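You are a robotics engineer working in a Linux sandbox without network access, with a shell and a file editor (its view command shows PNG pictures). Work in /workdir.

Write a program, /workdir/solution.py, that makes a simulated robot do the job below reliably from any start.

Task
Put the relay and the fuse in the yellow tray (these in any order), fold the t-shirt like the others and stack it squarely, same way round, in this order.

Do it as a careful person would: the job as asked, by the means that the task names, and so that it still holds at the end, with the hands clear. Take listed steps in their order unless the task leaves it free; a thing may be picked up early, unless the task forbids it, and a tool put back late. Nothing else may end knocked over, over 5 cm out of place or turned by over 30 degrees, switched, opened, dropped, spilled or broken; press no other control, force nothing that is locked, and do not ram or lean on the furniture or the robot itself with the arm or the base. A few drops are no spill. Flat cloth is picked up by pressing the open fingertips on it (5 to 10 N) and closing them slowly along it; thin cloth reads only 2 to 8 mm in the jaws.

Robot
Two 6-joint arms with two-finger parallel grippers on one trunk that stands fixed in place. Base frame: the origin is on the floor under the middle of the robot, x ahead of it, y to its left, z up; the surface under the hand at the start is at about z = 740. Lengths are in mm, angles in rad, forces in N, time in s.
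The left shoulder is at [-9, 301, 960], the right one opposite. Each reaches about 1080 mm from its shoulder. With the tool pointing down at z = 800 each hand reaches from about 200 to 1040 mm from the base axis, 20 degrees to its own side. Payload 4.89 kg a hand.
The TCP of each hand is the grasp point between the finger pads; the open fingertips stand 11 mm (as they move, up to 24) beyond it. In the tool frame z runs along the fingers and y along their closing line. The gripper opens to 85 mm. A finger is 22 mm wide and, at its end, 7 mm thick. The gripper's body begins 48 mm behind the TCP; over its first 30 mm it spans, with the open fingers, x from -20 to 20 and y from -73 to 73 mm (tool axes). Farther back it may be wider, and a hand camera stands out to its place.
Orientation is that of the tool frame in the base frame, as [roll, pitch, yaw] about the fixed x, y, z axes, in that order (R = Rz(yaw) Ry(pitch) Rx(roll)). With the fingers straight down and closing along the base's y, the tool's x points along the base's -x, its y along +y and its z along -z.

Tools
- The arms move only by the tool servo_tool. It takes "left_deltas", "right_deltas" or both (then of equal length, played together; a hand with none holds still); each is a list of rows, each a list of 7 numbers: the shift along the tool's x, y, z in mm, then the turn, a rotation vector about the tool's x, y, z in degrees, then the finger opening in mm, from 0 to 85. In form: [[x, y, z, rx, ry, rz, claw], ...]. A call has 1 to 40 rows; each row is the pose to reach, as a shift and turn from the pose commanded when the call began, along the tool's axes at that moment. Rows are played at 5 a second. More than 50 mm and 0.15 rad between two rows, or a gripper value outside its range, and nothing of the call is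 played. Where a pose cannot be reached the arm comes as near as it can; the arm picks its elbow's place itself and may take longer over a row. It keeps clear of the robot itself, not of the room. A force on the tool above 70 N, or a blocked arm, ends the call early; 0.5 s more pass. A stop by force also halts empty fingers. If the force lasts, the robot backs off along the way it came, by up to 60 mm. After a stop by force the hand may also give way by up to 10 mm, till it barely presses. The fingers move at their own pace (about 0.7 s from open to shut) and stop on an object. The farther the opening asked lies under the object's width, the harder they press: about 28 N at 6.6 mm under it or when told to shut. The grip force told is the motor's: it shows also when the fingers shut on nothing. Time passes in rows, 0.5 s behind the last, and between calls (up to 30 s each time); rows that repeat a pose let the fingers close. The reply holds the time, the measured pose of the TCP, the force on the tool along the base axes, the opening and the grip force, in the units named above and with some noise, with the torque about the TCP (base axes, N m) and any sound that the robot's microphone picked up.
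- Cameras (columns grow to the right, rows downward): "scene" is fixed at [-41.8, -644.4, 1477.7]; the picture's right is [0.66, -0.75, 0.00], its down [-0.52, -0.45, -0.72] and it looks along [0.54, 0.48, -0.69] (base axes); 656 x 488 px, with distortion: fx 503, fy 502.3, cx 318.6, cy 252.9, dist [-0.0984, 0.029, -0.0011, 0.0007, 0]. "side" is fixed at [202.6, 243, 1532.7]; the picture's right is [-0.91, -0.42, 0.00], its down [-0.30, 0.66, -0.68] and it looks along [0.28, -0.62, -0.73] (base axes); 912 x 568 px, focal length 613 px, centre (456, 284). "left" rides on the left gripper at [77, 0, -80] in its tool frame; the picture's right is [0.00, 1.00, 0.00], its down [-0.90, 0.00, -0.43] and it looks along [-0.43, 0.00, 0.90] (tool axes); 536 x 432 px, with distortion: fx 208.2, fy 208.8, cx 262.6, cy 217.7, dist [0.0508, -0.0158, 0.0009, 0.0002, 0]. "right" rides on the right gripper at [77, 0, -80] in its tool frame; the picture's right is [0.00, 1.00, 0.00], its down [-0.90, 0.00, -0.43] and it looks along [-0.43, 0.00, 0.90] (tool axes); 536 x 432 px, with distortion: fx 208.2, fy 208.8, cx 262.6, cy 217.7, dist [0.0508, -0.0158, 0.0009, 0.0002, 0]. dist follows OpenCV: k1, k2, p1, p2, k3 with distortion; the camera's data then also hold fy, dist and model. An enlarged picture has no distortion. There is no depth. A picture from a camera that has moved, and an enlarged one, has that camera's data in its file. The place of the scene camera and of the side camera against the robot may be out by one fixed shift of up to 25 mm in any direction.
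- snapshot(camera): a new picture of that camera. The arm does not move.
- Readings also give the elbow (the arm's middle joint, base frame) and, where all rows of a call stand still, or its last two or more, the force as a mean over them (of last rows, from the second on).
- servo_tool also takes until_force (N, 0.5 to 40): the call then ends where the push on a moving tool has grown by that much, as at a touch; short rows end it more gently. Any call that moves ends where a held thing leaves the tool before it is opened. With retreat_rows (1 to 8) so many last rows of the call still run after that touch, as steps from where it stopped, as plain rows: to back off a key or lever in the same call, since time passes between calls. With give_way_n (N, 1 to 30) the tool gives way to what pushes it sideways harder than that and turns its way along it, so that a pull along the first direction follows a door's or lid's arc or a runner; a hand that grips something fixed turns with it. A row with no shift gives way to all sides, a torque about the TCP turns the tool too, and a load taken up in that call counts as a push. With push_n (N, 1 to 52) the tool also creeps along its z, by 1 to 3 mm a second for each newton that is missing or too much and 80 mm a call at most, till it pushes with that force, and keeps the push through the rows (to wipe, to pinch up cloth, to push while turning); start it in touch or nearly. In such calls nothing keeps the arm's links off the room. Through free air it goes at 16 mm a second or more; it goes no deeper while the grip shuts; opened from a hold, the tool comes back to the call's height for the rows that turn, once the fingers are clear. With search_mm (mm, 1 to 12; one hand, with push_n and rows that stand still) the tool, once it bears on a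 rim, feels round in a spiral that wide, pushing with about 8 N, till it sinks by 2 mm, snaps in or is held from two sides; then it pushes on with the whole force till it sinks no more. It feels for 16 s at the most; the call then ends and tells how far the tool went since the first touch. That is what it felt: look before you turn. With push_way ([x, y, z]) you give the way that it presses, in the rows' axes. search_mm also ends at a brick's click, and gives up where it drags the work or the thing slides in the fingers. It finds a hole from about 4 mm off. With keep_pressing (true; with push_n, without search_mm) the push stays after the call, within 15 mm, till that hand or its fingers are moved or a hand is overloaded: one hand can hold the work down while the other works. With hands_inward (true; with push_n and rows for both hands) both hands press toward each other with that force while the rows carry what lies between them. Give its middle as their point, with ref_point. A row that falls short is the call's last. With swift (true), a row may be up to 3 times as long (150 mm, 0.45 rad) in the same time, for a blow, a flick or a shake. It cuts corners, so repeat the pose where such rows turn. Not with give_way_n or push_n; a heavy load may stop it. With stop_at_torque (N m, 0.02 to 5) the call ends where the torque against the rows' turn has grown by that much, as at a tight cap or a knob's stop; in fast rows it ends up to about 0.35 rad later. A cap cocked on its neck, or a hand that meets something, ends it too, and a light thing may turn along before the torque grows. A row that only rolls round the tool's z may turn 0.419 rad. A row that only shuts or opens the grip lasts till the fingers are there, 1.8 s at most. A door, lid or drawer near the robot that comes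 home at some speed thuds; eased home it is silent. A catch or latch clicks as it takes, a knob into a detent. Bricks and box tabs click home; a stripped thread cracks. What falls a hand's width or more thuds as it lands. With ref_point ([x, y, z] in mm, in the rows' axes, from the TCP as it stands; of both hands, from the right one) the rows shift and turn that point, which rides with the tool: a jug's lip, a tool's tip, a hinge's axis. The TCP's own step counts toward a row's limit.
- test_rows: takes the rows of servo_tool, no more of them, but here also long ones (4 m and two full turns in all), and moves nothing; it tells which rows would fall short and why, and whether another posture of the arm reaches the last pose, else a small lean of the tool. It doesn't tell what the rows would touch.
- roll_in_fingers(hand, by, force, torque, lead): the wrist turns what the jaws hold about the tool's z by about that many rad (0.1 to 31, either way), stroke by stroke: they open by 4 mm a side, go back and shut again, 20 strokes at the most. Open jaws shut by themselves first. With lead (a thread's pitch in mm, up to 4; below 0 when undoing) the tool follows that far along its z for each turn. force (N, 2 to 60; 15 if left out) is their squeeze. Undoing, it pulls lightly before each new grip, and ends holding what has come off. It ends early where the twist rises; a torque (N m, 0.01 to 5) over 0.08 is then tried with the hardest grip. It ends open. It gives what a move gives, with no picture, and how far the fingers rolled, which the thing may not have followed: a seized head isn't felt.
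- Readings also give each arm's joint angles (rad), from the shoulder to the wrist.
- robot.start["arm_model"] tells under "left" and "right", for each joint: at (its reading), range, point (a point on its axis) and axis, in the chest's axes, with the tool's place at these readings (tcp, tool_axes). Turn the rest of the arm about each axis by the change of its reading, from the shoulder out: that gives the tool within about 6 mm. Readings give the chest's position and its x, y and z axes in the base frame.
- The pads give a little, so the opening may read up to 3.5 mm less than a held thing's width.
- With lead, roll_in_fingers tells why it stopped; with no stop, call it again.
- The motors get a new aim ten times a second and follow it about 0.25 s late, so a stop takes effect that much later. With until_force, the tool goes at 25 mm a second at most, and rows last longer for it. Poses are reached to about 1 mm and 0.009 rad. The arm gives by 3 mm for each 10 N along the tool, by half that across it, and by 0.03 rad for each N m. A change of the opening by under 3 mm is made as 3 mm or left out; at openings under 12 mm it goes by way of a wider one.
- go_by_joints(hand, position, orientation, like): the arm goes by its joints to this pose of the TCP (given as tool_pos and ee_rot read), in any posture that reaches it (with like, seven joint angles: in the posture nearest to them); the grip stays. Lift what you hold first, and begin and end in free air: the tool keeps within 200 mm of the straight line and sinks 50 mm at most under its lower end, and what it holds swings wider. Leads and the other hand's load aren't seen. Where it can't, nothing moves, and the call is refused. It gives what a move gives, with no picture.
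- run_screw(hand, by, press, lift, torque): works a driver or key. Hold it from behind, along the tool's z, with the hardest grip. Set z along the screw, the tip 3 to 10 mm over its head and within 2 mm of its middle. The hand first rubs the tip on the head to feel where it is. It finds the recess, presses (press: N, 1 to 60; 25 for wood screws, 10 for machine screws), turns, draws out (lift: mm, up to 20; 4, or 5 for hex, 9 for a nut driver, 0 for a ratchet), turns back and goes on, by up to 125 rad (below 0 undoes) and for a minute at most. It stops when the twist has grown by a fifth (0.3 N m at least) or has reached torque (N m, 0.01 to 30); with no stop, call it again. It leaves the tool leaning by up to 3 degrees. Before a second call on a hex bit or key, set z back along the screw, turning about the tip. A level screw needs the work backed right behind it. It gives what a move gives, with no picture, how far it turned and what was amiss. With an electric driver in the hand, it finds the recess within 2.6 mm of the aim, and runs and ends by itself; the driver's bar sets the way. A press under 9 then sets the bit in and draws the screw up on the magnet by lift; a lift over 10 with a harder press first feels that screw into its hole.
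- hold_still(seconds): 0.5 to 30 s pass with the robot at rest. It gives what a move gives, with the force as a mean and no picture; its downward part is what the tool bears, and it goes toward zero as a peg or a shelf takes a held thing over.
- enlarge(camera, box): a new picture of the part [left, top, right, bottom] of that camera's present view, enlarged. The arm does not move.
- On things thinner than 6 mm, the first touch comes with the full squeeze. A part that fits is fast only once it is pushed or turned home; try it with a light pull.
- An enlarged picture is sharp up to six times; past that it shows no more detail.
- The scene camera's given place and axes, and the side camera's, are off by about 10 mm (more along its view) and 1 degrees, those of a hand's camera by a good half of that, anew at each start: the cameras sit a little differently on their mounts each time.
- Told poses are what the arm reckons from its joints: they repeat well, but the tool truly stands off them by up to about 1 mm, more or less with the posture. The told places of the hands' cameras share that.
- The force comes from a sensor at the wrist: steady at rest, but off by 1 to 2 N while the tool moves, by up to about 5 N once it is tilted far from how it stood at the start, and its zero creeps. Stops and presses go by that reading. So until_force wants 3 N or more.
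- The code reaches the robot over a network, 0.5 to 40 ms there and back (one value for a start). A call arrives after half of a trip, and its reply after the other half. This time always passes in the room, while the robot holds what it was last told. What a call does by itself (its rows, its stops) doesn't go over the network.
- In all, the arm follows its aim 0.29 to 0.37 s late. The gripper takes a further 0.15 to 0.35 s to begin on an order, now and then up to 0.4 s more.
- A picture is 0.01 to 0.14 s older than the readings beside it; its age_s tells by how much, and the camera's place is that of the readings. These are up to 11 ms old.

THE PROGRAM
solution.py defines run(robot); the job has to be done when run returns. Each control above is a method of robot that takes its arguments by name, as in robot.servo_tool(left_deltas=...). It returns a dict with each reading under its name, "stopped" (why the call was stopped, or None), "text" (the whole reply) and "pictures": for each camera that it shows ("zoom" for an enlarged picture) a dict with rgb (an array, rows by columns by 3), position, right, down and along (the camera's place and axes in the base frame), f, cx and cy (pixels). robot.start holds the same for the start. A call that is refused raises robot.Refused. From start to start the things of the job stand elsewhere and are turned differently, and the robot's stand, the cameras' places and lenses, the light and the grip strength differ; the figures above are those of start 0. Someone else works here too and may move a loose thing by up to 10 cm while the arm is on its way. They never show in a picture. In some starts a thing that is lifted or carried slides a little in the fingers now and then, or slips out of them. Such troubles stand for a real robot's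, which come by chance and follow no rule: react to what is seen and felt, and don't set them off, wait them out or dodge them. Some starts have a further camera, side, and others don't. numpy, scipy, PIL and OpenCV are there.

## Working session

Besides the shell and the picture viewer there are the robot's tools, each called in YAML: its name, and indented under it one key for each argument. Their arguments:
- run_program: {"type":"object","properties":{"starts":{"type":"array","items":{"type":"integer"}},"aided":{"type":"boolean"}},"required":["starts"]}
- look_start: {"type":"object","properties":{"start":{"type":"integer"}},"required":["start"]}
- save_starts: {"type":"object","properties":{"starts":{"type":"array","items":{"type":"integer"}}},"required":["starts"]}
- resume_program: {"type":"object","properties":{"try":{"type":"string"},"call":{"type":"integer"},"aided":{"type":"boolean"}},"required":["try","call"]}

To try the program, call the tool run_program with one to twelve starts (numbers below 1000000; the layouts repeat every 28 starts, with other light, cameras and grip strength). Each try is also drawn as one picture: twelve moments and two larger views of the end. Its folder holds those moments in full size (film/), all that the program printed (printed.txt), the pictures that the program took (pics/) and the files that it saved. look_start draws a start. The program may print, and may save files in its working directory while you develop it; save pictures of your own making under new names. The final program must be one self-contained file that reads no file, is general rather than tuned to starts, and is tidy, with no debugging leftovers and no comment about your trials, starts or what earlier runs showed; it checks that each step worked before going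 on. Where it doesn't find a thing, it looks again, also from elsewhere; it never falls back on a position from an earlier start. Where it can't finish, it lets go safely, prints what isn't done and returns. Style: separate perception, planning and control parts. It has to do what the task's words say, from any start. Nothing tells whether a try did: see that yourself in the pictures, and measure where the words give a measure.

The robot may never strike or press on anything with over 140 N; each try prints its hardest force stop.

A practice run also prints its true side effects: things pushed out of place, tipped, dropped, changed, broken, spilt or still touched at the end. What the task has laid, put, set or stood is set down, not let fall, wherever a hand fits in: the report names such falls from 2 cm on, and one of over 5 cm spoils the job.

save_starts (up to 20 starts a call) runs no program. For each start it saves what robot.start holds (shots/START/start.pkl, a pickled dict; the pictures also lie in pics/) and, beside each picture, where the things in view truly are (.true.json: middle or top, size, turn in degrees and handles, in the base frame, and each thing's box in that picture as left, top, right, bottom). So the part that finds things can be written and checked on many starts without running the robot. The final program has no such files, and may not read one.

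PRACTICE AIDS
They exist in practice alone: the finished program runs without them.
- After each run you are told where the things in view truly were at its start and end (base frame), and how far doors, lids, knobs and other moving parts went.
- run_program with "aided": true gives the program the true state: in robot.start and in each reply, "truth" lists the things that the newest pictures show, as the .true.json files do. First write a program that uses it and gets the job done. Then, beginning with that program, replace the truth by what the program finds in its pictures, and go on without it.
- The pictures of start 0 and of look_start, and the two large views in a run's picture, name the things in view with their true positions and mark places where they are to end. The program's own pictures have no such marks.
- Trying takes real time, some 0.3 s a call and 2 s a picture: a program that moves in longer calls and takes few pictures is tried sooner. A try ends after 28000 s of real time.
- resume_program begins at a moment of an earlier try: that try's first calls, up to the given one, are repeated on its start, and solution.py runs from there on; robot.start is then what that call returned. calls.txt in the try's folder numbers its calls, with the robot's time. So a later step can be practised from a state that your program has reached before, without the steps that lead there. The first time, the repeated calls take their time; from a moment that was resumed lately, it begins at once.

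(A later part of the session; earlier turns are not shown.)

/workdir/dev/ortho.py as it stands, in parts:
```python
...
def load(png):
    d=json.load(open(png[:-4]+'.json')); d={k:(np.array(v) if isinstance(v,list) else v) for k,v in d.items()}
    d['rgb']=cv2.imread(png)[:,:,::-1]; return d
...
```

```bash
cd /workdir/sim; cat world.py run.py; cat layouts.json | head -c 2500; cat ../dev/lib.py ../dev/mont.py ../dev/ortho.py; nproc; which gcc cc g++ clang
```

```text
"""Stand-in robot + scene for debugging program logic."""
import os, json, glob, pickle, time, numpy as np, cv2
from scipy.spatial.transform import Rotation as Rot
import cloth as C
from cloth import N, F, P, U, ORIGIN
V = lambda *a: np.array(a, float); Z = V(0, 0, 1); SIDE = {'left': 1, 'right': -1}; norm = np.linalg.norm
NEAR = {**dict.fromkeys((6, 15, 20, 24, 25, 26), 190), **dict.fromkeys((0, 1, 5, 22), 240), 4: 290, 18: 290, **dict.fromkeys((7, 8, 10, 16, 19, 23), 390), **dict.fromkeys((14, 17, 27), 440), **dict.fromkeys((2, 11, 12, 13, 21), 490), 9: 540, 3: 590}
def Rz(d): a = np.radians(d); return np.array([[np.cos(a), -np.sin(a), 0], [np.sin(a), np.cos(a), 0], [0, 0, 1]])
def ext(g): return 24 - 13 * (g / 85) ** 2
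def arm(h, p, R):
    b = V(60, 420 * SIDE[h], 960); tz = R[:, 2]; W = p - 242 * tz; dd = (W - b)[:2]; rr = norm(dd)
    a = np.arctan2(dd[1], dd[0]) + SIDE[h] * np.arcsin(min(1, 134 / rr)); d = V(np.cos(a), np.sin(a), 0); n = V(-d[1], d[0], 0)
    u = np.cross(tz, n); s = norm(u); u /= max(s, 1e-9); W1 = W - 100 * u; r, z = (W1 - b) @ d, W1[2] - 960; L = np.hypot(r, z)
    spin = np.degrees(np.arctan2(-R[:, 1] @ u, -R[:, 0] @ u))
    el = np.arctan2(z, r) + np.arccos(np.clip((425 ** 2 + L * L - 392 ** 2) / (850 * L), -1, 1)); E = b + 425 * (np.cos(el) * d + np.sin(el) * Z); i = -SIDE[h] * n
    why = 'too far' if L > 811 else 'too near' if L < 200 or (r < 230 and W1[2] < 900) else 'spin' if abs(spin) > 170 else 'wrist' if s < .2 else 'body' if abs((E + 138 * i)[1]) < 130 and (E + 138 * i)[0] < 30 or abs(E[1]) < 230 and E[0] < -100 else None
    caps = [(b + 138 * i, E + 138 * i, 62), (E + 138 * i, E, 60), (E, W1 - 127 * i, 45), (W1 - 165 * i, W1 - 30 * i, 42), (W1 - 30 * u, W - 30 * u, 42), (W - 25 * tz, p - 85 * tz, 42), (p + R @ V(77, -12, -90), p + R @ V(77, 12, -90), 20)]
    return dict(why=why, L=L, spin=spin, caps=caps, elbow=E, q1=a)
def segdist(a, b, c, d):
    u, v, w = b - a, d - c, a - c; A, B, Cc, D, E = u @ u + 1e-9, u @ v, v @ v + 1e-9, u @ w, v @ w; den = A * Cc - B * B
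    s = min(max((B * E - Cc * D) / den, 0), 1) if den > 1e-6 else 0; t = min(max((B * s + E) / Cc, 0), 1); s = min(max((B * t - D) / A, 0), 1)
    return norm(w + s * u - t * v)
def spheres(g):
    e = ext(g); S = []
    for s in (1, -1): S += [(5, s * (g / 2 + 5), e - 5, 6), (-5, s * (g / 2 + 5), e - 5, 6), (0, s * (g / 2 + 7), e - 18, 8), (0, s * (g / 2 + 9), e - 34, 10), (0, s * (g * .3 + 30), -42, 16)]
    return np.array(S + [(0, 0, -84, 36), (0, 0, -135, 40), (0, 0, -190, 40), (77, 0, -92, 22), (0, 0, -245, 48)])
def boxmesh(c, R, size):
    v = np.array([[x, y, z] for x in (-.5, .5) for y in (-.5, .5) for z in (-.5, .5)]) * size; Q = [(0, 1, 3, 2), (4, 6, 7, 5), (0, 4, 5, 1), (2, 3, 7, 6), (0, 2, 6, 4), (1, 5, 7, 3)]
    vs = np.array([v[i] for q in Q for i in q]) @ R.T + c; ns = np.repeat(np.array([[-1, 0, 0], [1, 0, 0], [0, -1, 0], [0, 1, 0], [0, 0, -1], [0, 0, 1]]), 4, 0) @ R.T
    return vs, ns, np.array([[4 * k, 4 * k + a, 4 * k + a + 1] for k in range(6) for a in (1, 2)])
def cylmesh(a, b, r, n=10, m=4):
    z = (b - a) / norm(b - a); x = np.cross(z, V(.3, .5, .8)); x /= norm(x); y = np.cross(z, x); t = np.arange(n) * 2 * np.pi / n; ring = np.outer(np.cos(t), x) + np.outer(np.sin(t), y)
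    vs = [a + 0 * ring] + [a + (b - a) * k / m + r * ring for k in range(m + 1)] + [b + 0 * ring]; ns = [-z + 0 * ring] + [ring] * (m + 1) + [z + 0 * ring]
    return np.vstack(vs), np.vstack(ns), np.array([t for k in range(m + 2) for i in range(n) for t in ((k * n + i, k * n + (i + 1) % n, k * n + n + i), (k * n + (i + 1) % n, k * n + n + (i + 1) % n, k * n + n + i))])
def gridmesh(c, R, w, l, n=8):
    g = np.array([[x, y, 0] for x in np.linspace(-l / 2, l / 2, n + 1) for y in np.linspace(-w / 2, w / 2, n + 1)]); m = n + 1
    return g @ R.T + c, np.tile(Z, (len(g), 1)), np.array([t for i in range(n) for j in range(n) for t in ((i * m + j, i * m + j + 1, i * m + m + j), (i * m + j + 1, i * m + m + j + 1, i * m + m + j))]), g
class Refused(Exception): pass
class Hand: pass
class World:
    Refused = Refused
    def __init__(s, start, out=None, aided=False, mu=.6, heap=None, top_only=0., **ck):
        s.rng = rng = np.random.RandomState(start); k = start % 28; s.out = out; s.aided = aided; s.t = 0; s.calls = 0; s.notes = []; s.awake_t = 0; s.frames = []; s.next_frame = 0; s.top_only = top_only
        st = pickle.load(open(f'/workdir/shots/{k}/start.pkl', 'rb')); th = {}
        for f in glob.glob(f'/workdir/shots/{k}/pics/*.true.json'):
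            for t in json.load(open(f))['things']: th.setdefault(t['name'], {}).update(t)
        lay = json.load(open('/workdir/sim/layouts.json'))[str(k)]; s.near, s.y0, s.pile = lay['near'], lay['y0'], lay['pile']; s.tray = lay['tray']
        s.things = {n: dict(p=V(*lay[n][:2], 740 + sz[2] / 2), R=Rz(lay[n][2]), size=V(*sz), held=None) for n, sz in (('relay', (28, 22, 36)), ('fuse', (22, 22, 50)))}
        s.c = C.Cloth(**ck); C.box(0, (s.near + 1000, -250, 640), (2000, 3000, 200), 0, 12, mu); C.box(1, (*s.pile[:2], 729), (372, 286, 100), s.pile[2], 12, mu * 1.2)
        C.box(2, (*s.tray[:2], 720), (130, 170, 100), s.tray[2], 10, .4); C.box(3, (s.near + 810, -250, 1200), (200, 3000, 2000), 0, 12, .4)
        s.reels = [(s.near + 610, s.y0 + 30, (225, 225, 225)), (s.near + 580, s.y0 - 900, (190, 30, 30)), (s.near + 560, s.y0 - 990, (50, 50, 55)), (s.near + 650, s.y0 - 1010, (200, 190, 30))]
        for i in (0, 1): C.box(4 + i, (*s.reels[i][:2], 736), (66, 66, 100), 0, 25, .4)
        hp = np.load(f'/workdir/sim/heap{start % 4 if heap is None else heap}.npy') if heap != -1 else None
        if hp is not None: s.c.set(hp @ Rz(rng.uniform(0, 360) if heap != 4 else 0).T + V(*lay['heap'], 0))
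        s.h = {}; s.quiet = 0; s.att = []
        for n in SIDE:
            h = s.h[n] = Hand(); h.n = n; h.p = V(*st[n + '_tool_pos']); h.R = Rot.from_euler('xyz', st[n + '_ee_rot']).as_matrix(); h.g = h.gc = h.ga = 85.; h.F = V(0, 0, 0); h.cp, h.cR = h.p.copy(), h.R.copy(); h.state = 'open'; h.layers = 0; h.thing = None; h.press = 0; h.ghost = None
            h.err = (rng.randn(3) * 2.5, Rot.from_rotvec(rng.randn(3) * .0045).as_matrix())
        s.cams = {n: {a: b for a, b in p.items() if a != 'rgb'} for n, p in st['pictures'].items()}; s.rays = {}; s.clear = 1e9; s.tension = 0; C.BT[:] = 0
        s.texture(); s.start = s.reply(); s.start.update({k: st[k] for k in ('chest position', 'chest axes', 'arm_model')}); s.start['pictures'] = {n: s.picture(n, False) for n in s.cams}; s.cpu = time.process_time()
    def note(s, t):
        if not any(n[1][:18] == t[:18] and s.t - n[0] < 3 for n in s.notes): s.notes.append((round(s.t, 1), t))
    def floor(s, p):
        q = Rz(-s.pile[2]) @ (p - V(*s.pile[:2], 0))
        if abs(q[0]) < 186 and abs(q[1]) < 143: return 779.
        q = Rz(-s.tray[2]) @ (p - V(*s.tray[:2], 0))
        if abs(q[0]) < 65 and abs(q[1]) < 85: return 744. if abs(q[0]) < 58 and abs(q[1]) < 78 else 770.
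        return 740. if p[0] > s.near else 0.
    def hits(s, o, d, lo, hi):
        x = s.c.x; t = s.c.tri; m = norm(x[t[:, 0]] - o - d * (lo + hi) / 2, axis=1) < 45 + (hi - lo) / 2; t = t[m]; a = x[t[:, 0]]; e1 = x[t[:, 1]] - a; e2 = x[t[:, 2]] - a
        pv = np.cross(d, e2); det = (e1 * pv).sum(1) + 1e-12; tv = o - a; u = (tv * pv).sum(1) / det; qv = np.cross(tv, e1); v = qv @ d / det; k = (e2 * qv).sum(1) / det
        return [(t[i], V(1 - u[i] - v[i], u[i], v[i]), k[i]) for i in np.argsort(k) if u[i] >= 0 and v[i] >= 0 and u[i] + v[i] <= 1 and lo < k[i] < hi]
    def grasp(s, h):
        if h.state == 'open' and h.gc < 8 and h.g < h.g0 - 1:
            h.state = 'closing'; h.pinched = 0
            for sg in (1, -1):
                tip = h.p + h.R @ V(0, sg * (h.g / 2 + 3), ext(h.g)); gap = tip[2] - 11 * abs(h.R[2, 0]) - s.floor(tip); hs = s.hits(tip, -Z, -14, gap + 16)
                if gap < 3 + 2.2 * len(hs) and hs:
                    if s.rng.rand() < s.top_only: hs = hs[:1]
                    for i, (t, b, k) in enumerate(hs): s.att.append(dict(h=h, t=t, b=b, sg=sg, loc=V(0, sg * (1 + 1.5 * (len(hs) - 1 - i)), -2 - (len(hs) - 1 - i) * 2.6), k=0, p0=b @ s.c.x[t])); h.pinched += 1
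        if h.state == 'closing' and h.g < 14:
            h.state = 'shut'; h.layers = 0
            for x in (-7, 7):
                for z in (20, 6, -8):
                    hs = s.hits(h.p + h.R @ V(x, 0, z), h.R[:, 1], -16, 16); h.layers = max(h.layers, len(hs))
                    for i, (t, b, k) in enumerate(hs): s.att.append(dict(h=h, t=t, b=b, sg=0, loc=V(x, (i - (len(hs) - 1) / 2) * 2.6, z), k=0, p0=b @ s.c.x[t]))
            h.layers = max(h.layers, h.pinched); s.reattach()
        if h.state != 'open' and h.gc > h.g + 1 and h.g > 2 * h.layers + 5: h.state = 'open'; h.ghost = h.p.copy(); h.layers = 0; s.att = [a for a in s.att if a['h'] is not h]; s.reattach()
        if h.state == 'open' and h.gc >= h.g: h.g0 = h.g
    def reattach(s):
        C.NEAR[:] = 0
        for a in s.att: C.NEAR[a['t']] = 1
    def tick(s, aim):
        dt = .02; s.t += dt; sp = []; old = []
        for n, h in s.h.items():
            S = spheres(h.g); old.append(S[:, :3] @ h.R.T + h.p); p, R, g = aim[n]; k = dt / .12
            h.cp += (p - h.cp) * k; h.R = h.R @ Rot.from_rotvec(Rot.from_matrix(h.R.T @ R).as_rotvec() * k).as_matrix(); h.gc = g
            low = 0. if h.state != 'shut' else 2. * h.layers
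            for t in s.things.values():
                q = h.R.T @ (t['p'] - h.cp)
                if t['held'] is h or (t['held'] is None and abs(q[0]) < 18 and abs(q[1]) < h.g / 2 and -15 < q[2] < ext(h.g) + t['size'][2] / 2 - 5 and h.g > 15):
                    w = 22. if t['size'][2] > 40 else abs(h.R[:, 1] @ t['R']) @ t['size']; w = min(w, 28); low = max(low, w - 1)
                    if t['held'] is None and h.g <= w and g < w: t['held'] = h; q[1] = 0; t['loc'] = (q, h.R.T @ t['R']); h.thing = t
                    if t['held'] is h:
                        t['p'] = h.p + h.R @ t['loc'][0]; t['R'] = h.R @ t['loc'][1]
                        if h.g > w + 1:
                            t['held'] = h.thing = None; z = s.floor(t['p']) + t['size'][2] / 2
                            if t['p'][2] - z > 10: s.note(f'DROP {t["p"][2] - z:.0f}')
                            t['p'][2] = z
            h.g += np.clip(max(g, low) - h.g, -2.4, 2.4); S = spheres(h.g); pen = 0
            if h.cp[2] < 900:
                for x in (-11, 11):
                    for y in (-1, 1): tip = h.cp + h.R @ V(x, y * (h.g / 2 + 3), ext(h.g)); pen = max(pen, s.floor(tip) + 3.5 - tip[2])
                if h.thing: q = h.cp + h.R @ h.thing['loc'][0]; pen = max(pen, s.floor(q) + h.thing['size'][2] / 2 - q[2])
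            h.press = pen / .3; h.ghost = None if h.ghost is None or norm(h.ghost - h.p) > 70 else h.ghost; h.p = h.cp + Z * pen; sp.append(S[:, :3] @ h.R.T + h.p)
            if h.press > 40: s.note(f'PRESS {n} {h.press:.0f}')
            if h.thing is None: s.grasp(h)
        old = np.vstack(old); sp = np.vstack(sp); x = P[:s.c.n, :3]; moved = abs(sp - old).max(1) > .004; lo, hi = x.min(0) + ORIGIN - 50, x.max(0) + ORIGIN + 50
        m = moved & (sp > lo).all(1) & (sp < hi).all(1); rad = np.tile(spheres(0)[:, 3], 2)
        if s.att or (m.any() and (norm(x[None] + ORIGIN - sp[m][:, None], axis=2).min(1) < rad[m] + 14).any()): s.quiet = 0
        if s.quiet < 15:
            s.awake_t += dt; N[C.NS] = len(sp); C.SP[:len(sp), :3] = old - ORIGIN; C.SV[:len(sp), :3] = (sp - old) / dt; C.SR[:len(sp)] = rad * np.concatenate([np.r_[[h.ghost is None] * 10, [1] * 5] for h in s.h.values()]); N[C.NA] = n = min(len(s.att), 200)
            for i, a in enumerate(s.att[:n]):
                h = a['h']; loc = a['loc'] + (V(0, a['sg'] * max(h.g - 2 * h.layers, 0) / 2, ext(h.g)) if a['sg'] else 0); tg = h.p + h.R @ loc
                if a['k'] == 0: a['off'] = a['p0'] - tg; a['at'] = a['p0']
                a['k'] += 1; tg = tg + a['off'] * max(0, 1 - a['k'] / 8); C.AI[i] = a['t']; C.AB[i, :3] = a['b']; C.AP[i, :3] = a['at'] - ORIGIN; C.AV[i, :3] = (tg - a['at']) / dt; a['at'] = tg
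            C.AF[:n] = 0; C.step20ms(); s.quiet = s.quiet + 1 if np.percentile(norm(U[:s.c.n], axis=1), 98) < 3 else 0
            for h in s.h.values():
                h.F = .8 * h.F - .2 * sum((C.AF[i, :3] for i, a in enumerate(s.att[:n]) if a['h'] is h), V(0, 0, 0)) * (.15 / s.c.n) / C.DT ** 2 / 50 / 1000
                if norm(h.F) > 20: s.note(f'TENSION {norm(h.F):.0f}')
            if C.BT[2:].any(): s.note('cloth on ' + ('tray' if C.BT[2] else 'wall' if C.BT[3] else 'reel')); C.BT[:] = 0
        if round(s.t / dt) % 10 == 0: s.check()
        if s.out and s.t >= s.next_frame and s.quiet < 15: s.frames.append(s.film()); s.next_frame = s.t + s.film_dt
    film_dt = 1.5
    def bodies(s, h): return arm(h.n, h.p, h.R)['caps'] + [(h.p + h.R @ V(0, y * (h.g * .3 + 30), -45), h.p + h.R @ V(0, y * (h.g / 2 + 4), ext(h.g) - 12), 13) for y in (-1, 1)]
    def check(s):
        a, b = (s.bodies(h) for h in s.h.values())
        d = min((segdist(p[0], p[1], q[0], q[1]) - p[2] - q[2], i, j) for i, p in enumerate(a) for j, q in enumerate(b) if norm(p[1] - q[1]) < 700) if norm(s.h['left'].p - s.h['right'].p) < 690 else (999,); s.clear = min(s.clear, d[0])
        if d[0] < 15: s.note(f'ARMS CLOSE {d[0]:.0f} {d[1:]}')
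        for n, caps in (('left', a), ('right', b)):
            for i, (p, q, r) in enumerate(caps):
                for e in (p, q):
                    if i < 7 and e[2] - r < s.floor(e) + 12: s.note(f'LOW {n} part {i} {e[2] - r:.0f}')
                    if e[0] + r > s.near + 690: s.note(f'WALL {n} part {i}')
    def reply(s, stopped=None, text=''):
        o = dict(clock=round(s.t, 1), stopped=stopped, text=text)
        for n, h in s.h.items():
            o.update({n + '_tool_pos': h.p.round(1).tolist(), n + '_ee_rot': Rot.from_matrix(h.R).as_euler('xyz').round(3).tolist(), n + '_contact_force': (h.F + Z * h.press + s.rng.randn(3) * .3).round(1).tolist(), n + '_moment': [0., 0., 0.], n + '_finger_gap': round(h.g, 1), n + '_grip_force': 20. if h.g > h.gc + .5 or h.gc < 1 else 0., n + '_elbow': arm(n, h.p, h.R)['elbow'].tolist()})
        if s.aided: o['truth'] = s.truth()
        return o
    def truth(s):
        x = s.c.x; return [dict(name='orange t-shirt', centre=x.mean(0).round().tolist(), top_z=x[:, 2].max(), own_corners=x[s.c.corners].round().tolist(), neck=x[s.c.neck].round().tolist()), dict(name='yellow tray', centre=[*s.tray[:2], 755], yaw=s.tray[2])] + [dict(name=n, centre=t['p'].tolist(), yaw=np.degrees(np.arctan2(t['R'][1, 0], t['R'][0, 0]))) for n, t in s.things.items()]
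    def aim(s): return {n: (h.ap if hasattr(h, 'ap') else h.cp.copy(), h.aR if hasattr(h, 'aR') else h.R, h.ga) for n, h in s.h.items()}
    def idle(s, t):
        a = s.aim()
        for _ in range(int(round(t / .02))): s.tick(a)
< truncated lines 157-200 >
...uv + (450 + 900 * (L < 0), 20), np.zeros(len(x))], 1))
        R = Rz(s.pile[2]); add(boxmesh(V(*s.pile[:2], 749) + R @ V(-8, 12, 0), Rz(s.pile[2] + 2), V(372, 286, 18)), (190, 92, 42)); add(boxmesh(V(*s.pile[:2], 769), R, V(372, 286, 19)), (150, 70, 30))
        g = gridmesh(V(*s.pile[:2], 779), R, 286, 372); M.append((*g[:3], np.c_[450 - g[3][:, 1], 20 + s.c.pat['length'] - 186 + g[3][:, 0], g[3][:, 2]], 1))
        R = Rz(s.tray[2]); c = V(*s.tray[:2], 0); add(boxmesh(c + Z * 742, R, V(130, 170, 4)), (240, 205, 50))
        for g in (1, -1): add(boxmesh(c + R @ V(g * 62.5, 0, 755), R, V(5, 170, 30)), (235, 195, 30)); add(boxmesh(c + R @ V(0, g * 82.5, 755), R, V(130, 5, 30)), (235, 195, 30))
        for x, y, col in s.reels: add(cylmesh(V(x, y, 740), V(x, y, 782), 29, m=1), col); add(cylmesh(V(x, y, 782), V(x, y, 786), 36, m=1), (60, 60, 65))
        t = s.things['relay']; add(boxmesh(t['p'], t['R'], t['size']), (175, 25, 35)); add(boxmesh(t['p'] + t['R'][:, 2] * 18, t['R'], V(20, 14, 1)), (230, 230, 230))
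        t = s.things['fuse']; z = t['R'][:, 2]; add(cylmesh(t['p'] - 25 * z, t['p'] + 12 * z, 11, m=1), (228, 228, 222)); add(cylmesh(t['p'] + 12 * z, t['p'] + 25 * z, 6, m=1), (200, 200, 200))
        for n, h in s.h.items():
            for i, (a, b, r) in enumerate(arm(n, h.p, h.R)['caps']):
                if not (n == skip and i == 6): add(cylmesh(a, b + (h.R[:, 2] * 37 if i == 5 else 0), r - 5, m=6), (205, 205, 205) if i in (0, 2) else (55, 55, 58))
            for y in (1, -1):
                add(boxmesh(h.p + h.R @ V(0, y * (h.g / 2 + 3.5), ext(h.g) - 19), h.R, V(22, 7, 38)), (45, 45, 45)); add(cylmesh(h.p + h.R @ V(0, y * (h.g / 2 + 8), ext(h.g) - 38), h.p + h.R @ V(0, y * (h.g * .25 + 35), -62), 13, m=2), (40, 40, 40))
        return M
    def render(s, cam, W, H, skip=None):
        pos, B = cam['position'], np.array([cam['right'], cam['down'], cam['along']]); f, fy = cam['f'], cam.get('fy', cam['f']); dist = np.array(cam.get('dist', np.zeros(5)), float); key = (W, H, f, cam['cx'])
        if key not in s.rays:
            px = np.stack(np.meshgrid(np.arange(W), np.arange(H)), -1).astype('f4'); r = cv2.undistortPoints(px.reshape(-1, 1, 2), np.array([[f, 0, cam['cx']], [0, fy, cam['cy']], [0, 0, 1]]), dist).reshape(H, W, 2); s.rays[key] = np.dstack([r, np.ones((H, W), 'f4')])
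        d = s.rays[key] @ B.astype('f4'); tt = (740 - pos[2]) / np.minimum(d[..., 2], -1e-4); X, Y = pos[0] + tt * d[..., 0], pos[1] + tt * d[..., 1]; tw = (s.near + 710 - pos[0]) / np.maximum(d[..., 0], 1e-4)
        idx = np.where(tw < tt, 0, np.where(X < s.near, 1, np.where(Y > s.y0 + 90, 2, np.where(Y < s.y0 - 1110, 3, 4)))); idx[(idx == 1) & (d[..., 2] > -.1)] = 0
        img = np.array([(200, 198, 190), (90, 88, 82), (225, 205, 160), (185, 135, 75), (108, 145, 185)], 'f4')[idx]; C.ZB[:W * H] = (1 / np.where(idx == 1, 3000, np.minimum(np.minimum(tt, tw), 3000))).ravel(); C.IA[:W * H, 3] = -1
        n = m = 0
        for v, vn, t, a, kind in s.meshes(skip):
            q = (v - pos) @ B.T; z = np.maximum(q[:, 2], 1); x, y = q[:, 0] / z, q[:, 1] / z; r2 = np.minimum(x * x + y * y, 3.2); k = 1 + dist[0] * r2 + dist[1] * r2 * r2; e = n + len(v)
            C.RV[n:e, 0] = cam['cx'] + f * (x * k + 2 * dist[2] * x * y + dist[3] * (r2 + 2 * x * x)); C.RV[n:e, 1] = cam['cy'] + fy * (y * k + dist[2] * (r2 + 2 * y * y) + 2 * dist[3] * x * y); C.RV[n:e, 2] = np.where(q[:, 2] > 8, 1 / z, -1)
            C.RA[n:e, :3] = vn; C.RA[n:e, 3] = kind; C.RB[n:e, :3] = a; C.RT[m:m + len(t)] = t + n; n = e; m += len(t)
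        C.RN[:3] = m, W, H; C.raster(); A = C.IA[:W * H].reshape(H, W, 4); Bf = C.IB[:W * H].reshape(H, W, 4); z = 1 / C.ZB[:W * H].reshape(H, W); hit = A[..., 3] > -.5; cl = A[..., 3] > .5
        tex = cv2.remap(s.tex, np.ascontiguousarray(Bf[..., 0]), np.ascontiguousarray(Bf[..., 1]), cv2.INTER_LINEAR, borderMode=cv2.BORDER_REPLICATE)
        img[hit] = Bf[hit, :3]; img[cl] = tex[cl, None] * np.array((222, 118, 60), 'f4'); nn = A[hit, :3]; nn = nn * -np.sign((nn * d[hit]).sum(1))[:, None]; img[hit] *= (.72 + .3 * (nn @ V(-.35, .2, .91)))[:, None]
        ao = sum(np.clip((z - cv2.erode(z, np.ones((k, k)))) / (z / f * k) - .8, 0, 1) * (z - cv2.erode(z, np.ones((k, k))) < 90) for k in (3, 7, 13)); img *= (1 - .14 * cv2.blur(ao.astype('f4'), (2, 2)))[..., None]
        return np.clip(cv2.GaussianBlur(img, (0, 0), .6), 0, 255).astype('u1')
    def camera(s, n):
        c = dict(s.cams[n]); true = c
        if n in s.h:
            h = s.h[n]; B = np.array([[0, 1, 0], [-.9026, 0, -.4305], [-.4305, 0, .9026]]) @ h.R.T; c.update(position=h.p + h.R @ V(77, 0, -80), right=B[0], down=B[1], along=B[2]); B = h.err[1] @ B
            true = dict(c, position=c['position'] + h.R @ h.err[0], right=B[0], down=B[1], along=B[2])
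        c['age_s'] = .05; return c, {k: np.array(v) if isinstance(v, list) else v for k, v in true.items()}
    def save(s, name, c):
        if s.out: cv2.imwrite(f'{s.out}/pics/{s.calls:03d}_{name}.png', c['rgb'][..., ::-1]); json.dump({k: np.array(v).tolist() for k, v in c.items() if k != 'rgb'}, open(f'{s.out}/pics/{s.calls:03d}_{name}.json', 'w'))
        return c
    def picture(s, n, save=True):
        c, true = s.camera(n); c['rgb'] = s.render(true, *{'scene': (656, 488), 'side': (912, 568)}.get(n, (536, 432)), n); return s.save(n, c) if save else c
    def snapshot(s, camera):
        s.enter()
        if camera not in s.cams: raise Refused('camera')
        return s.leave(dict(pictures={camera: s.picture(camera)}, truth=s.truth() if s.aided else None, text=''))
    def enlarge(s, camera, box):
        s.enter(); c, true = s.camera(camera); k = min(536 / (box[2] - box[0]), 434 / (box[3] - box[1]))
        for x in (c, true): x.pop('dist', None); x.pop('fy', None); x.update(f=s.cams[camera]['f'] * k, cx=268 + (s.cams[camera]['cx'] - (box[0] + box[2]) / 2) * k, cy=217 + (s.cams[camera]['cy'] - (box[1] + box[3]) / 2) * k)
        c['rgb'] = s.render(true, 536, 434, camera); return s.leave(dict(pictures={'zoom': s.save('zoom', c)}, truth=s.truth() if s.aided else None, text=''))
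    def view(s, eye, at, f, W, H, up=Z):
        a = (at - eye) / norm(at - eye); r = np.cross(a, up); r /= norm(r); return s.render(dict(position=eye, right=r, down=np.cross(a, r), along=a, f=f, cx=W / 2, cy=H / 2), W, H)
    def film(s):
        c = V(s.near + 330, s.y0 - 500, 740); hi = s.c.x[:, 2].max() > 1050
        im = s.view(c + V(370, 1250, 800), c + V(0, 0, 420), 340, 300, 260) if hi else s.view(c + V(350, 0, 950), c + V(-20, 0, 0), 285, 300, 260, V(-1, 0, 0))
        cv2.putText(im, f'{s.t:.1f} #{s.calls}', (3, 12), 0, .42, (0, 0, 0), 1); return im
    def verdict(s):
        q = (s.c.x - V(*s.pile[:2], 779)) @ Rz(s.pile[2]); lo, hi = q.min(0), q.max(0); e = np.r_[hi[0] - 186, -186 - lo[0], hi[1] - 143, -143 - lo[1]]
        m = np.zeros((400, 400), 'u1'); [cv2.fillConvexPoly(m, t, 1) for t in np.round(q[s.c.tri, :2] / 2 + 200).astype('i4')]; rect = cv2.minAreaRect(q[:, :2].astype('f4'))
        fr = s.c.near((0, s.c.pat['length'] - 150), 1); bk = s.c.near((0, s.c.pat['length'] - 150), -1); up = q[fr, 2] > q[bk, 2]; fill = m.sum() * 4 / (rect[1][0] * rect[1][1])
        tray = [bool(abs(Rz(-s.tray[2]) @ (t['p'] - V(*s.tray[:2], 0)))[:2].max() < 70) for t in s.things.values()]
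        ok = abs(e).max() <= 25 and abs(e[0] + e[1]) <= 25 and abs(e[2] + e[3]) <= 25 and up and q[s.c.neck, 0] > 120 and abs(q[s.c.neck, 1]) < 30 and fill > .88
        return dict(ok=bool(ok), edges=e.round().tolist(), top=round(hi[2]), fill=float(round(fill, 2)), front=bool(up), neck=q[s.c.neck, :2].round().tolist(), tray=tray, t=round(s.t), awake=round(s.awake_t), clear=round(s.clear))
"""run.py prog.py starts [k=v ...]"""
import sys, os, runpy, shutil, traceback, time, io, contextlib, multiprocessing as mp
os.environ['OPENBLAS_NUM_THREADS'] = os.environ['OMP_NUM_THREADS'] = '1'
sys.path.insert(0, '/workdir/sim')
import numpy as np, cv2; cv2.setNumThreads(1)
import world
def one(a):
    prog, st, kw = a; kw = dict(kw); out = f"/tmp/{kw.pop('tag', 's')}/{st}"; shutil.rmtree(out, True); os.makedirs(out + '/pics'); os.chdir(out); t = time.time()
    world.World.film_dt = kw.pop('film', 1.5); init = kw.pop('init', None); kw.setdefault('Lg', 32)
    w = world.World(st, out, **kw); buf = io.StringIO(); err = ''
    with contextlib.redirect_stdout(buf):
        try:
            g = runpy.run_path(prog, {'WORLD': w}); g[init or 'run'](w)
        except Exception: err = traceback.format_exc()[-700:]
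    open('printed.txt', 'w').write(buf.getvalue() + err); w.frames.append(w.film()); fr = w.frames
    for p in range(0, len(fr), 30):
        f = fr[p:p + 30]; f += [f[0] * 0] * (-len(f) % 6); cv2.imwrite(f'film{p // 30}.jpg', np.vstack([np.hstack(f[i:i + 6]) for i in range(0, len(f), 6)])[..., ::-1])
    c = np.array([*w.c.x.mean(0)[:2], 760]); cv2.imwrite('end.png', w.view(c + [-150, 0, 330], c, 190, 400, 400, np.array([1., 0, 0]))[..., ::-1]); np.save('x.npy', w.c.x)
    return f"{st}: {w.verdict()} real {time.time() - t:.0f} {w.notes[:6]} {err}"
if __name__ == '__main__':
    starts = [x for a in sys.argv[2].split(',') for x in (range(int(a.split('-')[0]), int(a.split('-')[1]) + 1) if '-' in a else [int(a)])]
    def val(v):
        try: return eval(v, {'__builtins__': {}})
        except Exception: return v
    kw = {a.split('=')[0]: val(a.split('=')[1]) for a in sys.argv[3:]}; prog = f'/tmp/prog{os.getpid()}.py'; shutil.copy(sys.argv[1], prog)
    with mp.Pool(2, maxtasksperchild=1) as p:
        for r in p.imap(one, [(prog, s, kw) for s in starts]): print(r.replace("'", ''), flush=True)
{"0": {"near": 240, "y0": -45, "tray": [538.7072143554688, -43.494468688964844, -89.87828560173512], "relay": [383.0, -77.0, -53.0], "fuse": [370.0, -205.0, -26.0], "heap": [533.0, -529.0], "pile": [531.2889230023183, -853.4671485107602, 1.3454731114852345]}, "1": {"near": 240, "y0": -45, "tray": [540.22265625, -43.66497039794922, -90.28153991699219], "relay": [390.0, -70.0, 150.0], "fuse": [502.0, -245.0, -29.0], "heap": [562.0, -547.0], "pile": [491.4803006786578, -885.1118473528772, -5.527522200380174]}, "2": {"near": 490, "y0": 205, "tray": [786.5814819335938, 202.50616455078125, -90.07048034667969], "relay": [602.0, 146.0, 168.0], "fuse": [657.0, -46.0, -28.0], "heap": [885.0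, -199.0], "pile": [709.4254145143511, -664.5082017043137, -3.2103716004698746]}, "3": {"near": 590, "y0": 255, "tray": [887.7169189453125, 255.21078491210938, -90.14929962158203], "relay": [652.0, 81.0, -57.0], "fuse": [642.0, 184.0, -98.0], "heap": [956.0, -98.0], "pile": [814.538520287811, -667.2848868620547, -2.9931130461428705]}, "4": {"near": 290, "y0": 205, "tray": [476.2568359375, 185.36749267578125, -84.43311309814453], "relay": [396.0, 43.0, -90.0], "fuse": [353.0, -103.0, 104.0], "heap": [611.0, -171.0], "pile": [568.9795846167574, -699.8339591093251, 0.9667410237853471]}, "5": {"near": 240, "y0": 355, "tray": [412.05548095703125, 225.4550018310547, -134.4709358215332], "relay": [418.0, 399.0, 98.0], "fuse": [263.0, 252.0, 157.0], "heap": [618.0, -68.0], "pile": [485.4728878358319, -540.7852598947002, 8.59990494363052]}, "6": {"near": 190, "y0": 205, "tray": [492.40478515625, 204.45614624023438, -90.81840515136719], "relay": [239.0, 64.0, -3.0], "fuse": [478.0, 36.0, -135.0], "heap": [570.0, -234.0], "pile": [380.03197890647994, -680.0015072734632, 0.052066834956621046]}, "7": {"near": 390, "y0": 205, "tray": [690.17822265625, 201.1438751220703, -90.45011901855469], "relay": [476.0, 233.0, -109.0], "fuse": [518.0, -92.0, -135.0], "heap": [754.0, -235.0], "pile": [668.4096001275971, -633.4677725006715, -1.753423843812845]}, "8": {"near": 390, "y0": 505, "tray": [548.9627075195312, 427.10784912109375, -91.76292419433594], "relay": [580.0, 264.0, -17.0], "fuse": [433.0, 370.0, 85.0], "heap": [746.0, 93.0], "pile": [623.0865615706396, -371.5062033498043, -5.644823136211816]}, "9": {"near": 540, "y0": 255, "tray": [743.7514038085938, 166.1455078125, -173.84414863586426], "relay": [662.0, -80.0, 82.0], "fuse": [596.0, 100.0, 51.0], "heap": [826.0, -227.0], "pile": [821.371667import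 sys, glob, json, numpy as np, cv2
sys.path.insert(0,'/workdir/dev')
from ortho import load
from mont import mont
G={}
def lib(*parts):
    src=''.join(open(f'/workdir/src/{p}.py').read() for p in parts)
    exec(compile(src,'lib','exec'),G); return G
PAL=np.array([[40,40,40],[180,120,60],[40,120,240],[0,230,230],[60,0,255],[255,255,255]],np.uint8)
import sys, cv2, numpy as np
def mont(files, cols, out, w=None, labels=None):
    ims=[]
    for i,f in enumerate(files):
        im=cv2.imread(f) if isinstance(f,str) else f
        if im is None: im=np.zeros((100,100,3),np.uint8)
        if w: im=cv2.resize(im,(w,int(im.shape[0]*w/im.shape[1])),interpolation=cv2.INTER_AREA)
        im=im.copy()
        lab=labels[i] if labels else (f[-28:] if isinstance(f,str) else str(i))
        cv2.putText(im,lab,(3,14),cv2.FONT_HERSHEY_SIMPLEX,0.45,(0,0,0),3)
        cv2.putText(im,lab,(3,14),cv2.FONT_HERSHEY_SIMPLEX,0.45,(0,255,255),1)
        ims.append(im)
    H=max(i.shape[0] for i in ims);W=max(i.shape[1] for i in ims)
    rows=(len(ims)+cols-1)//cols
    M=np.zeros((rows*H,cols*W,3),np.uint8)
    for k,im in enumerate(ims):
        r,c=divmod(k,cols);M[r*H:r*H+im.shape[0],c*W:c*W+im.shape[1]]=im
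    cv2.imwrite(out,M)
if __name__=='__main__':
    mont(sys.argv[4:],int(sys.argv[1]),sys.argv[3],int(sys.argv[2]) or None)
import json,pickle,glob,numpy as np,cv2
def load(png):
    d=json.load(open(png[:-4]+'.json')); d={k:(np.array(v) if isinstance(v,list) else v) for k,v in d.items()}
    d['rgb']=cv2.imread(png)[:,:,::-1]; return d
def project(p,X):
    d=np.asarray(X,float)-p['position']; z=d@p['along']; zz=np.maximum(z,1e-3); x=d@p['right']/zz; y=d@p['down']/zz
    r2=x*x+y*y
    if 'dist' in p:
        k1,k2,p1,p2,k3=p['dist']; s=1+k1*r2+k2*r2*r2+k3*r2**3
        x,y=x*s+2*p1*x*y+p2*(r2+2*x*x),y*s+p1*(r2+2*y*y)+2*p2*x*y
    u=p['cx']+p['f']*x; v=p['cy']+p.get('fy',p['f'])*y
    bad=(z<1)|(r2>3.2)
    return np.where(bad,-9999,u),np.where(bad,-9999,v)
def ortho(p,x0,x1,y0,y1,res=2,z=740):
    X,Y=np.meshgrid(np.arange(x1,x0,-res),np.arange(y1,y0,-res),indexing='ij')
    u,v=project(p,np.stack([X,Y,np.full(X.shape,z)],-1))
    return cv2.remap(np.ascontiguousarray(p['rgb']),u.astype('f4'),v.astype('f4'),cv2.INTER_LINEAR)
def grid(im,x0,x1,y0,y1,res,step=100):
    im=np.ascontiguousarray(im)
    for x in range(int(np.ceil(x0/step))*step,int(x1),step):
        r=int((x1-x)/res); im[r,::4]=255; cv2.putText(im,str(x),(0,r),0,0.35,(255,255,0),1)
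    for y in range(int(np.ceil(y0/step))*step,int(y1),step):
        c=min(int((y1-y)/res),im.shape[1]-1); im[::4,c]=255; cv2.putText(im,str(y),(c,im.shape[0]-3),0,0.35,(255,255,0),1)
    return im
2which: no gcc in (/usr/local/sbin:/usr/local/bin:/usr/sbin:/usr/bin:/sbin:/bin)
which: no cc in (/usr/local/sbin:/usr/local/bin:/usr/sbin:/usr/bin:/sbin:/bin)
which: no g++ in (/usr/local/sbin:/usr/local/bin:/usr/sbin:/usr/bin:/sbin:/bin)
which: no clang in (/usr/local/sbin:/usr/local/bin:/usr/sbin:/usr/bin:/sbin:/bin)
```

```bash
cd /workdir/sim; sed -n 155,203p world.py | cut -c1-330; python3 - <<'E'
import json
L=json.load(open('/workdir/sim/layouts.json'))
for k,v in L.items(): print(k,v['near'],v['y0'],[round(x) for x in v['tray']],[round(x) for x in v['pile']],[round(x) for x in v['heap']])
E
```

```text
        a = s.aim()
        for _ in range(int(round(t / .02))): s.tick(a)
    def enter(s): s.calls += 1; s.idle(min(time.process_time() - s.cpu, 30) + .02)
    def leave(s, o): s.cpu = time.process_time(); return o
    def hold_still(s, seconds): s.enter(); s.idle(seconds + .5); return s.leave(s.reply())
    def test_rows(s, **k): return dict(text='every row is in reach')
    def servo_tool(s, left_deltas=None, right_deltas=None, swift=False, until_force=None, push_n=None, retreat_rows=0):
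        s.enter(); a0 = s.aim(); rows = {n: np.array(d, float) for n, d in (('left', left_deltas), ('right', right_deltas)) if d is not None}; m = {len(d) for d in rows.values()}
        if len(m) != 1 or not 1 <= min(m) <= 40: raise Refused('rows')
        way = [a0]; text = ''; k = 3 if swift else 1
        for i in range(min(m)):
            w = dict(a0)
            for n, d in rows.items():
                p, R, _ = a0[n]; w[n] = (p + R @ d[i, :3], R @ Rot.from_rotvec(d[i, 3:6], degrees=True).as_matrix(), d[i, 6]); rv = Rot.from_matrix(way[-1][n][1].T @ w[n][1]).as_rotvec()
                if norm(w[n][0] - way[-1][n][0]) > 50 * k or norm(rv) > .15 * k or not 0 <= d[i, 6] <= 85: raise Refused(f'step {n} {i} {norm(w[n][0] - way[-1][n][0])} {norm(rv)}')
                why = arm(n, *w[n][:2])['why']
                if why and not text: text = f'{n} hand out of reach: {why}'; s.note(f'SHORT {n} {why} {w[n][0].round()}'); good = i
            way.append(w)
        if text: way = way[:good + 1]
        f0 = {n: h.F + Z * h.press for n, h in s.h.items()}; stopped = None; q = [a0] * 9
        for a, b in zip(way, way[1:] + [way[-1]]):
            dur = .2 if a is not b else .5
            if until_force: dur = max(dur, max(norm(a[n][0] - b[n][0]) for n in a) / 25)
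            if a is not b and all(norm(a[n][0] - b[n][0]) < .01 for n in a): dur = max(dur, min(1.8, max(abs(s.h[n].g - b[n][2]) / 120 + .6 * (abs(a[n][2] - b[n][2]) > 1) for n in a)))
            st = int(round(dur / .02)); rv = {n: Rot.from_matrix(a[n][1].T @ b[n][1]).as_rotvec() for n in a}
            for j in range(1, st + 1):
                t = j / st; q.append({n: (a[n][0] + t * (b[n][0] - a[n][0]), a[n][1] @ Rot.from_rotvec(t * rv[n]).as_matrix(), b[n][2]) for n in a}); s.tick(q.pop(0))
                df = max(norm(h.F + Z * h.press - f0[n]) for n, h in s.h.items() if n in rows)
                if df > 70 or (until_force and df > until_force): stopped = 'force'; break
            if stopped: break
        for n, h in s.h.items(): h.ap, h.aR, h.ga = (h.p.copy(), h.R.copy(), q[0][n][2]) if stopped else way[-1][n]
        if stopped: s.idle(.5)
        return s.leave(s.reply(stopped, text))
    def texture(s):
        p = s.c.pat; s.tex = []
        for L in (0, 1):
            im = np.ones((760, 900), 'f4'); u = np.linspace(-1, 1, 40); pts = lambda a: np.round(np.array(a) * 16 + (450 * 16, 20 * 16)).astype('i4')
            cv2.polylines(im, [pts(np.c_[u * (p['neck'] + 18), p['length'] - (p['drop'][L] + 18) * np.sqrt(1 - u * u) ** 1.3])], False, .7, 3, cv2.LINE_8, 4)
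            cv2.polylines(im, [pts([(-p['w'], 22), (p['w'], 22)])] + [pts([(g * p['w'], p['pit']), (g * p['w'], p['shoulder'])]) for g in (1, -1)], False, .8, 2, cv2.LINE_8, 4); s.tex.append(im)
        s.tex = np.hstack(s.tex)
    def meshes(s, skip=None):
        M = []; add = lambda m, col: M.append((m[0], m[1], m[2], np.tile(V(*col), (len(m[0]), 1)), 0))
        x = s.c.x
        for L in (1, -1):
            t = s.c.tri[s.c.tl == L]; fn = np.cross(x[t[:, 1]] - x[t[:, 0]], x[t[:, 2]] - x[t[:, 0]]); vn = np.stack([np.bincount(t.ravel(), np.repeat(fn[:, k], 3), len(x)) for k in range(3)], 1)
            M.append((x, vn / (norm(vn, axis=1)[:, None] + 1e-9), t, np.c_[s.c.uv + (450 + 900 * (L < 0), 20), np.zeros(len(x))], 1))
        R = Rz(s.pile[2]); add(boxmesh(V(*s.pile[:2], 749) + R @ V(-8, 12, 0), Rz(s.pile[2] + 2), V(372, 286, 18)), (190, 92, 42)); add(boxmesh(V(*s.pile[:2], 769), R, V(372, 286, 19)), (150, 70, 30))
        g = gridmesh(V(*s.pile[:2], 779), R, 286, 372); M.append((*g[:3], np.c_[450 - g[3][:, 1], 20 + s.c.pat['length'] - 186 + g[3][:, 0], g[3][:, 2]], 1))
        R = Rz(s.tray[2]); c = V(*s.tray[:2], 0); add(boxmesh(c + Z * 742, R, V(130, 170, 4)), (240, 205, 50))
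0 240 -45 [539, -43, -90] [531, -853, 1] [533, -529]
1 240 -45 [540, -44, -90] [491, -885, -6] [562, -547]
2 490 205 [787, 203, -90] [709, -665, -3] [885, -199]
3 590 255 [888, 255, -90] [815, -667, -3] [956, -98]
4 290 205 [476, 185, -84] [569, -700, 1] [611, -171]
5 240 355 [412, 225, -134] [485, -541, 9] [618, -68]
6 190 205 [492, 204, -91] [380, -680, 0] [570, -234]
7 390 205 [690, 201, -90] [668, -633, -2] [754, -235]
8 390 505 [549, 427, -92] [623, -372, -6] [746, 93]
9 540 255 [744, 166, -174] [821, -646, 4] [826, -227]
10 390 -195 [688, -196, -90] [636, -1019, -8] [752, -612]
11 490 -195 [785, -196, -90] [764, -1036, 6] [860, -689]
12 490 255 [789, 256, -90] [737, -548, -15] [878, -174]
13 490 355 [608, 403, -173] [767, -449, 4] [840, -154]
14 440 255 [553, 296, -61] [658, -562, -1] [833, -137]
15 190 105 [491, 106, -90] [421, -745, -4] [493, -345]
16 390 205 [690, 205, -90] [649, -675, 6] [716, -181]
17 440 255 [735, 253, -90] [689, -593, 3] [727, -170]
18 290 205 [591, 205, -90] [563, -693, -4] [687, -250]
19 390 305 [686, 306, -90] [673, -500, 0] [779, -174]
20 190 205 [490, 204, -90] [469, -712, 3] [530, -185]
21 490 205 [793, 204, -90] [761, -716, 3] [849, -161]
22 240 255 [537, 253, -90] [503, -576, 1] [590, -113]
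23 390 205 [688, 204, -90] [652, -599, -7] [697, -220]
24 190 205.0 [490, 205, -90] [435, -715, 0] [588, -281]
25 190 105.0 [490, 105, -90] [462, -753, -11] [517, -272]
26 190 305.0 [490, 305, -90] [428, -547, 1] [561, -129]
27 440 179.0 [580, 179, -5] [686, -702, 0] [798, -227]
```

```bash
cd /workdir/sim; timeout 500 python3 tx.py A,B "[12,20]"
```

```text
A {'Lg': 12, 'h': 20.0} [('edges', [32.0, -94.0, 48.0, 68.0]), ('top', 36), ('fill', 0.86), ('front', True), ('neck', [126.0, -7.0])]
A {'Lg': 20, 'h': 20.0} [('edges', [0.0, -69.0, 15.0, 13.0]), ('top', 52), ('fill', 0.91), ('front', True), ('neck', [128.0, 3.0])]
B {'Lg': 12, 'h': 20.0} [('edges', [22.0, -70.0, 60.0, 41.0]), ('top', 39), ('fill', 0.81), ('front', True), ('neck', [194.0, -27.0])]
B {'Lg': 20, 'h': 20.0} [('edges', [3.0, -72.0, 37.0, 24.0]), ('top', 40), ('fill', 0.85), ('front', True), ('neck', [121.0, 1.0])]
```

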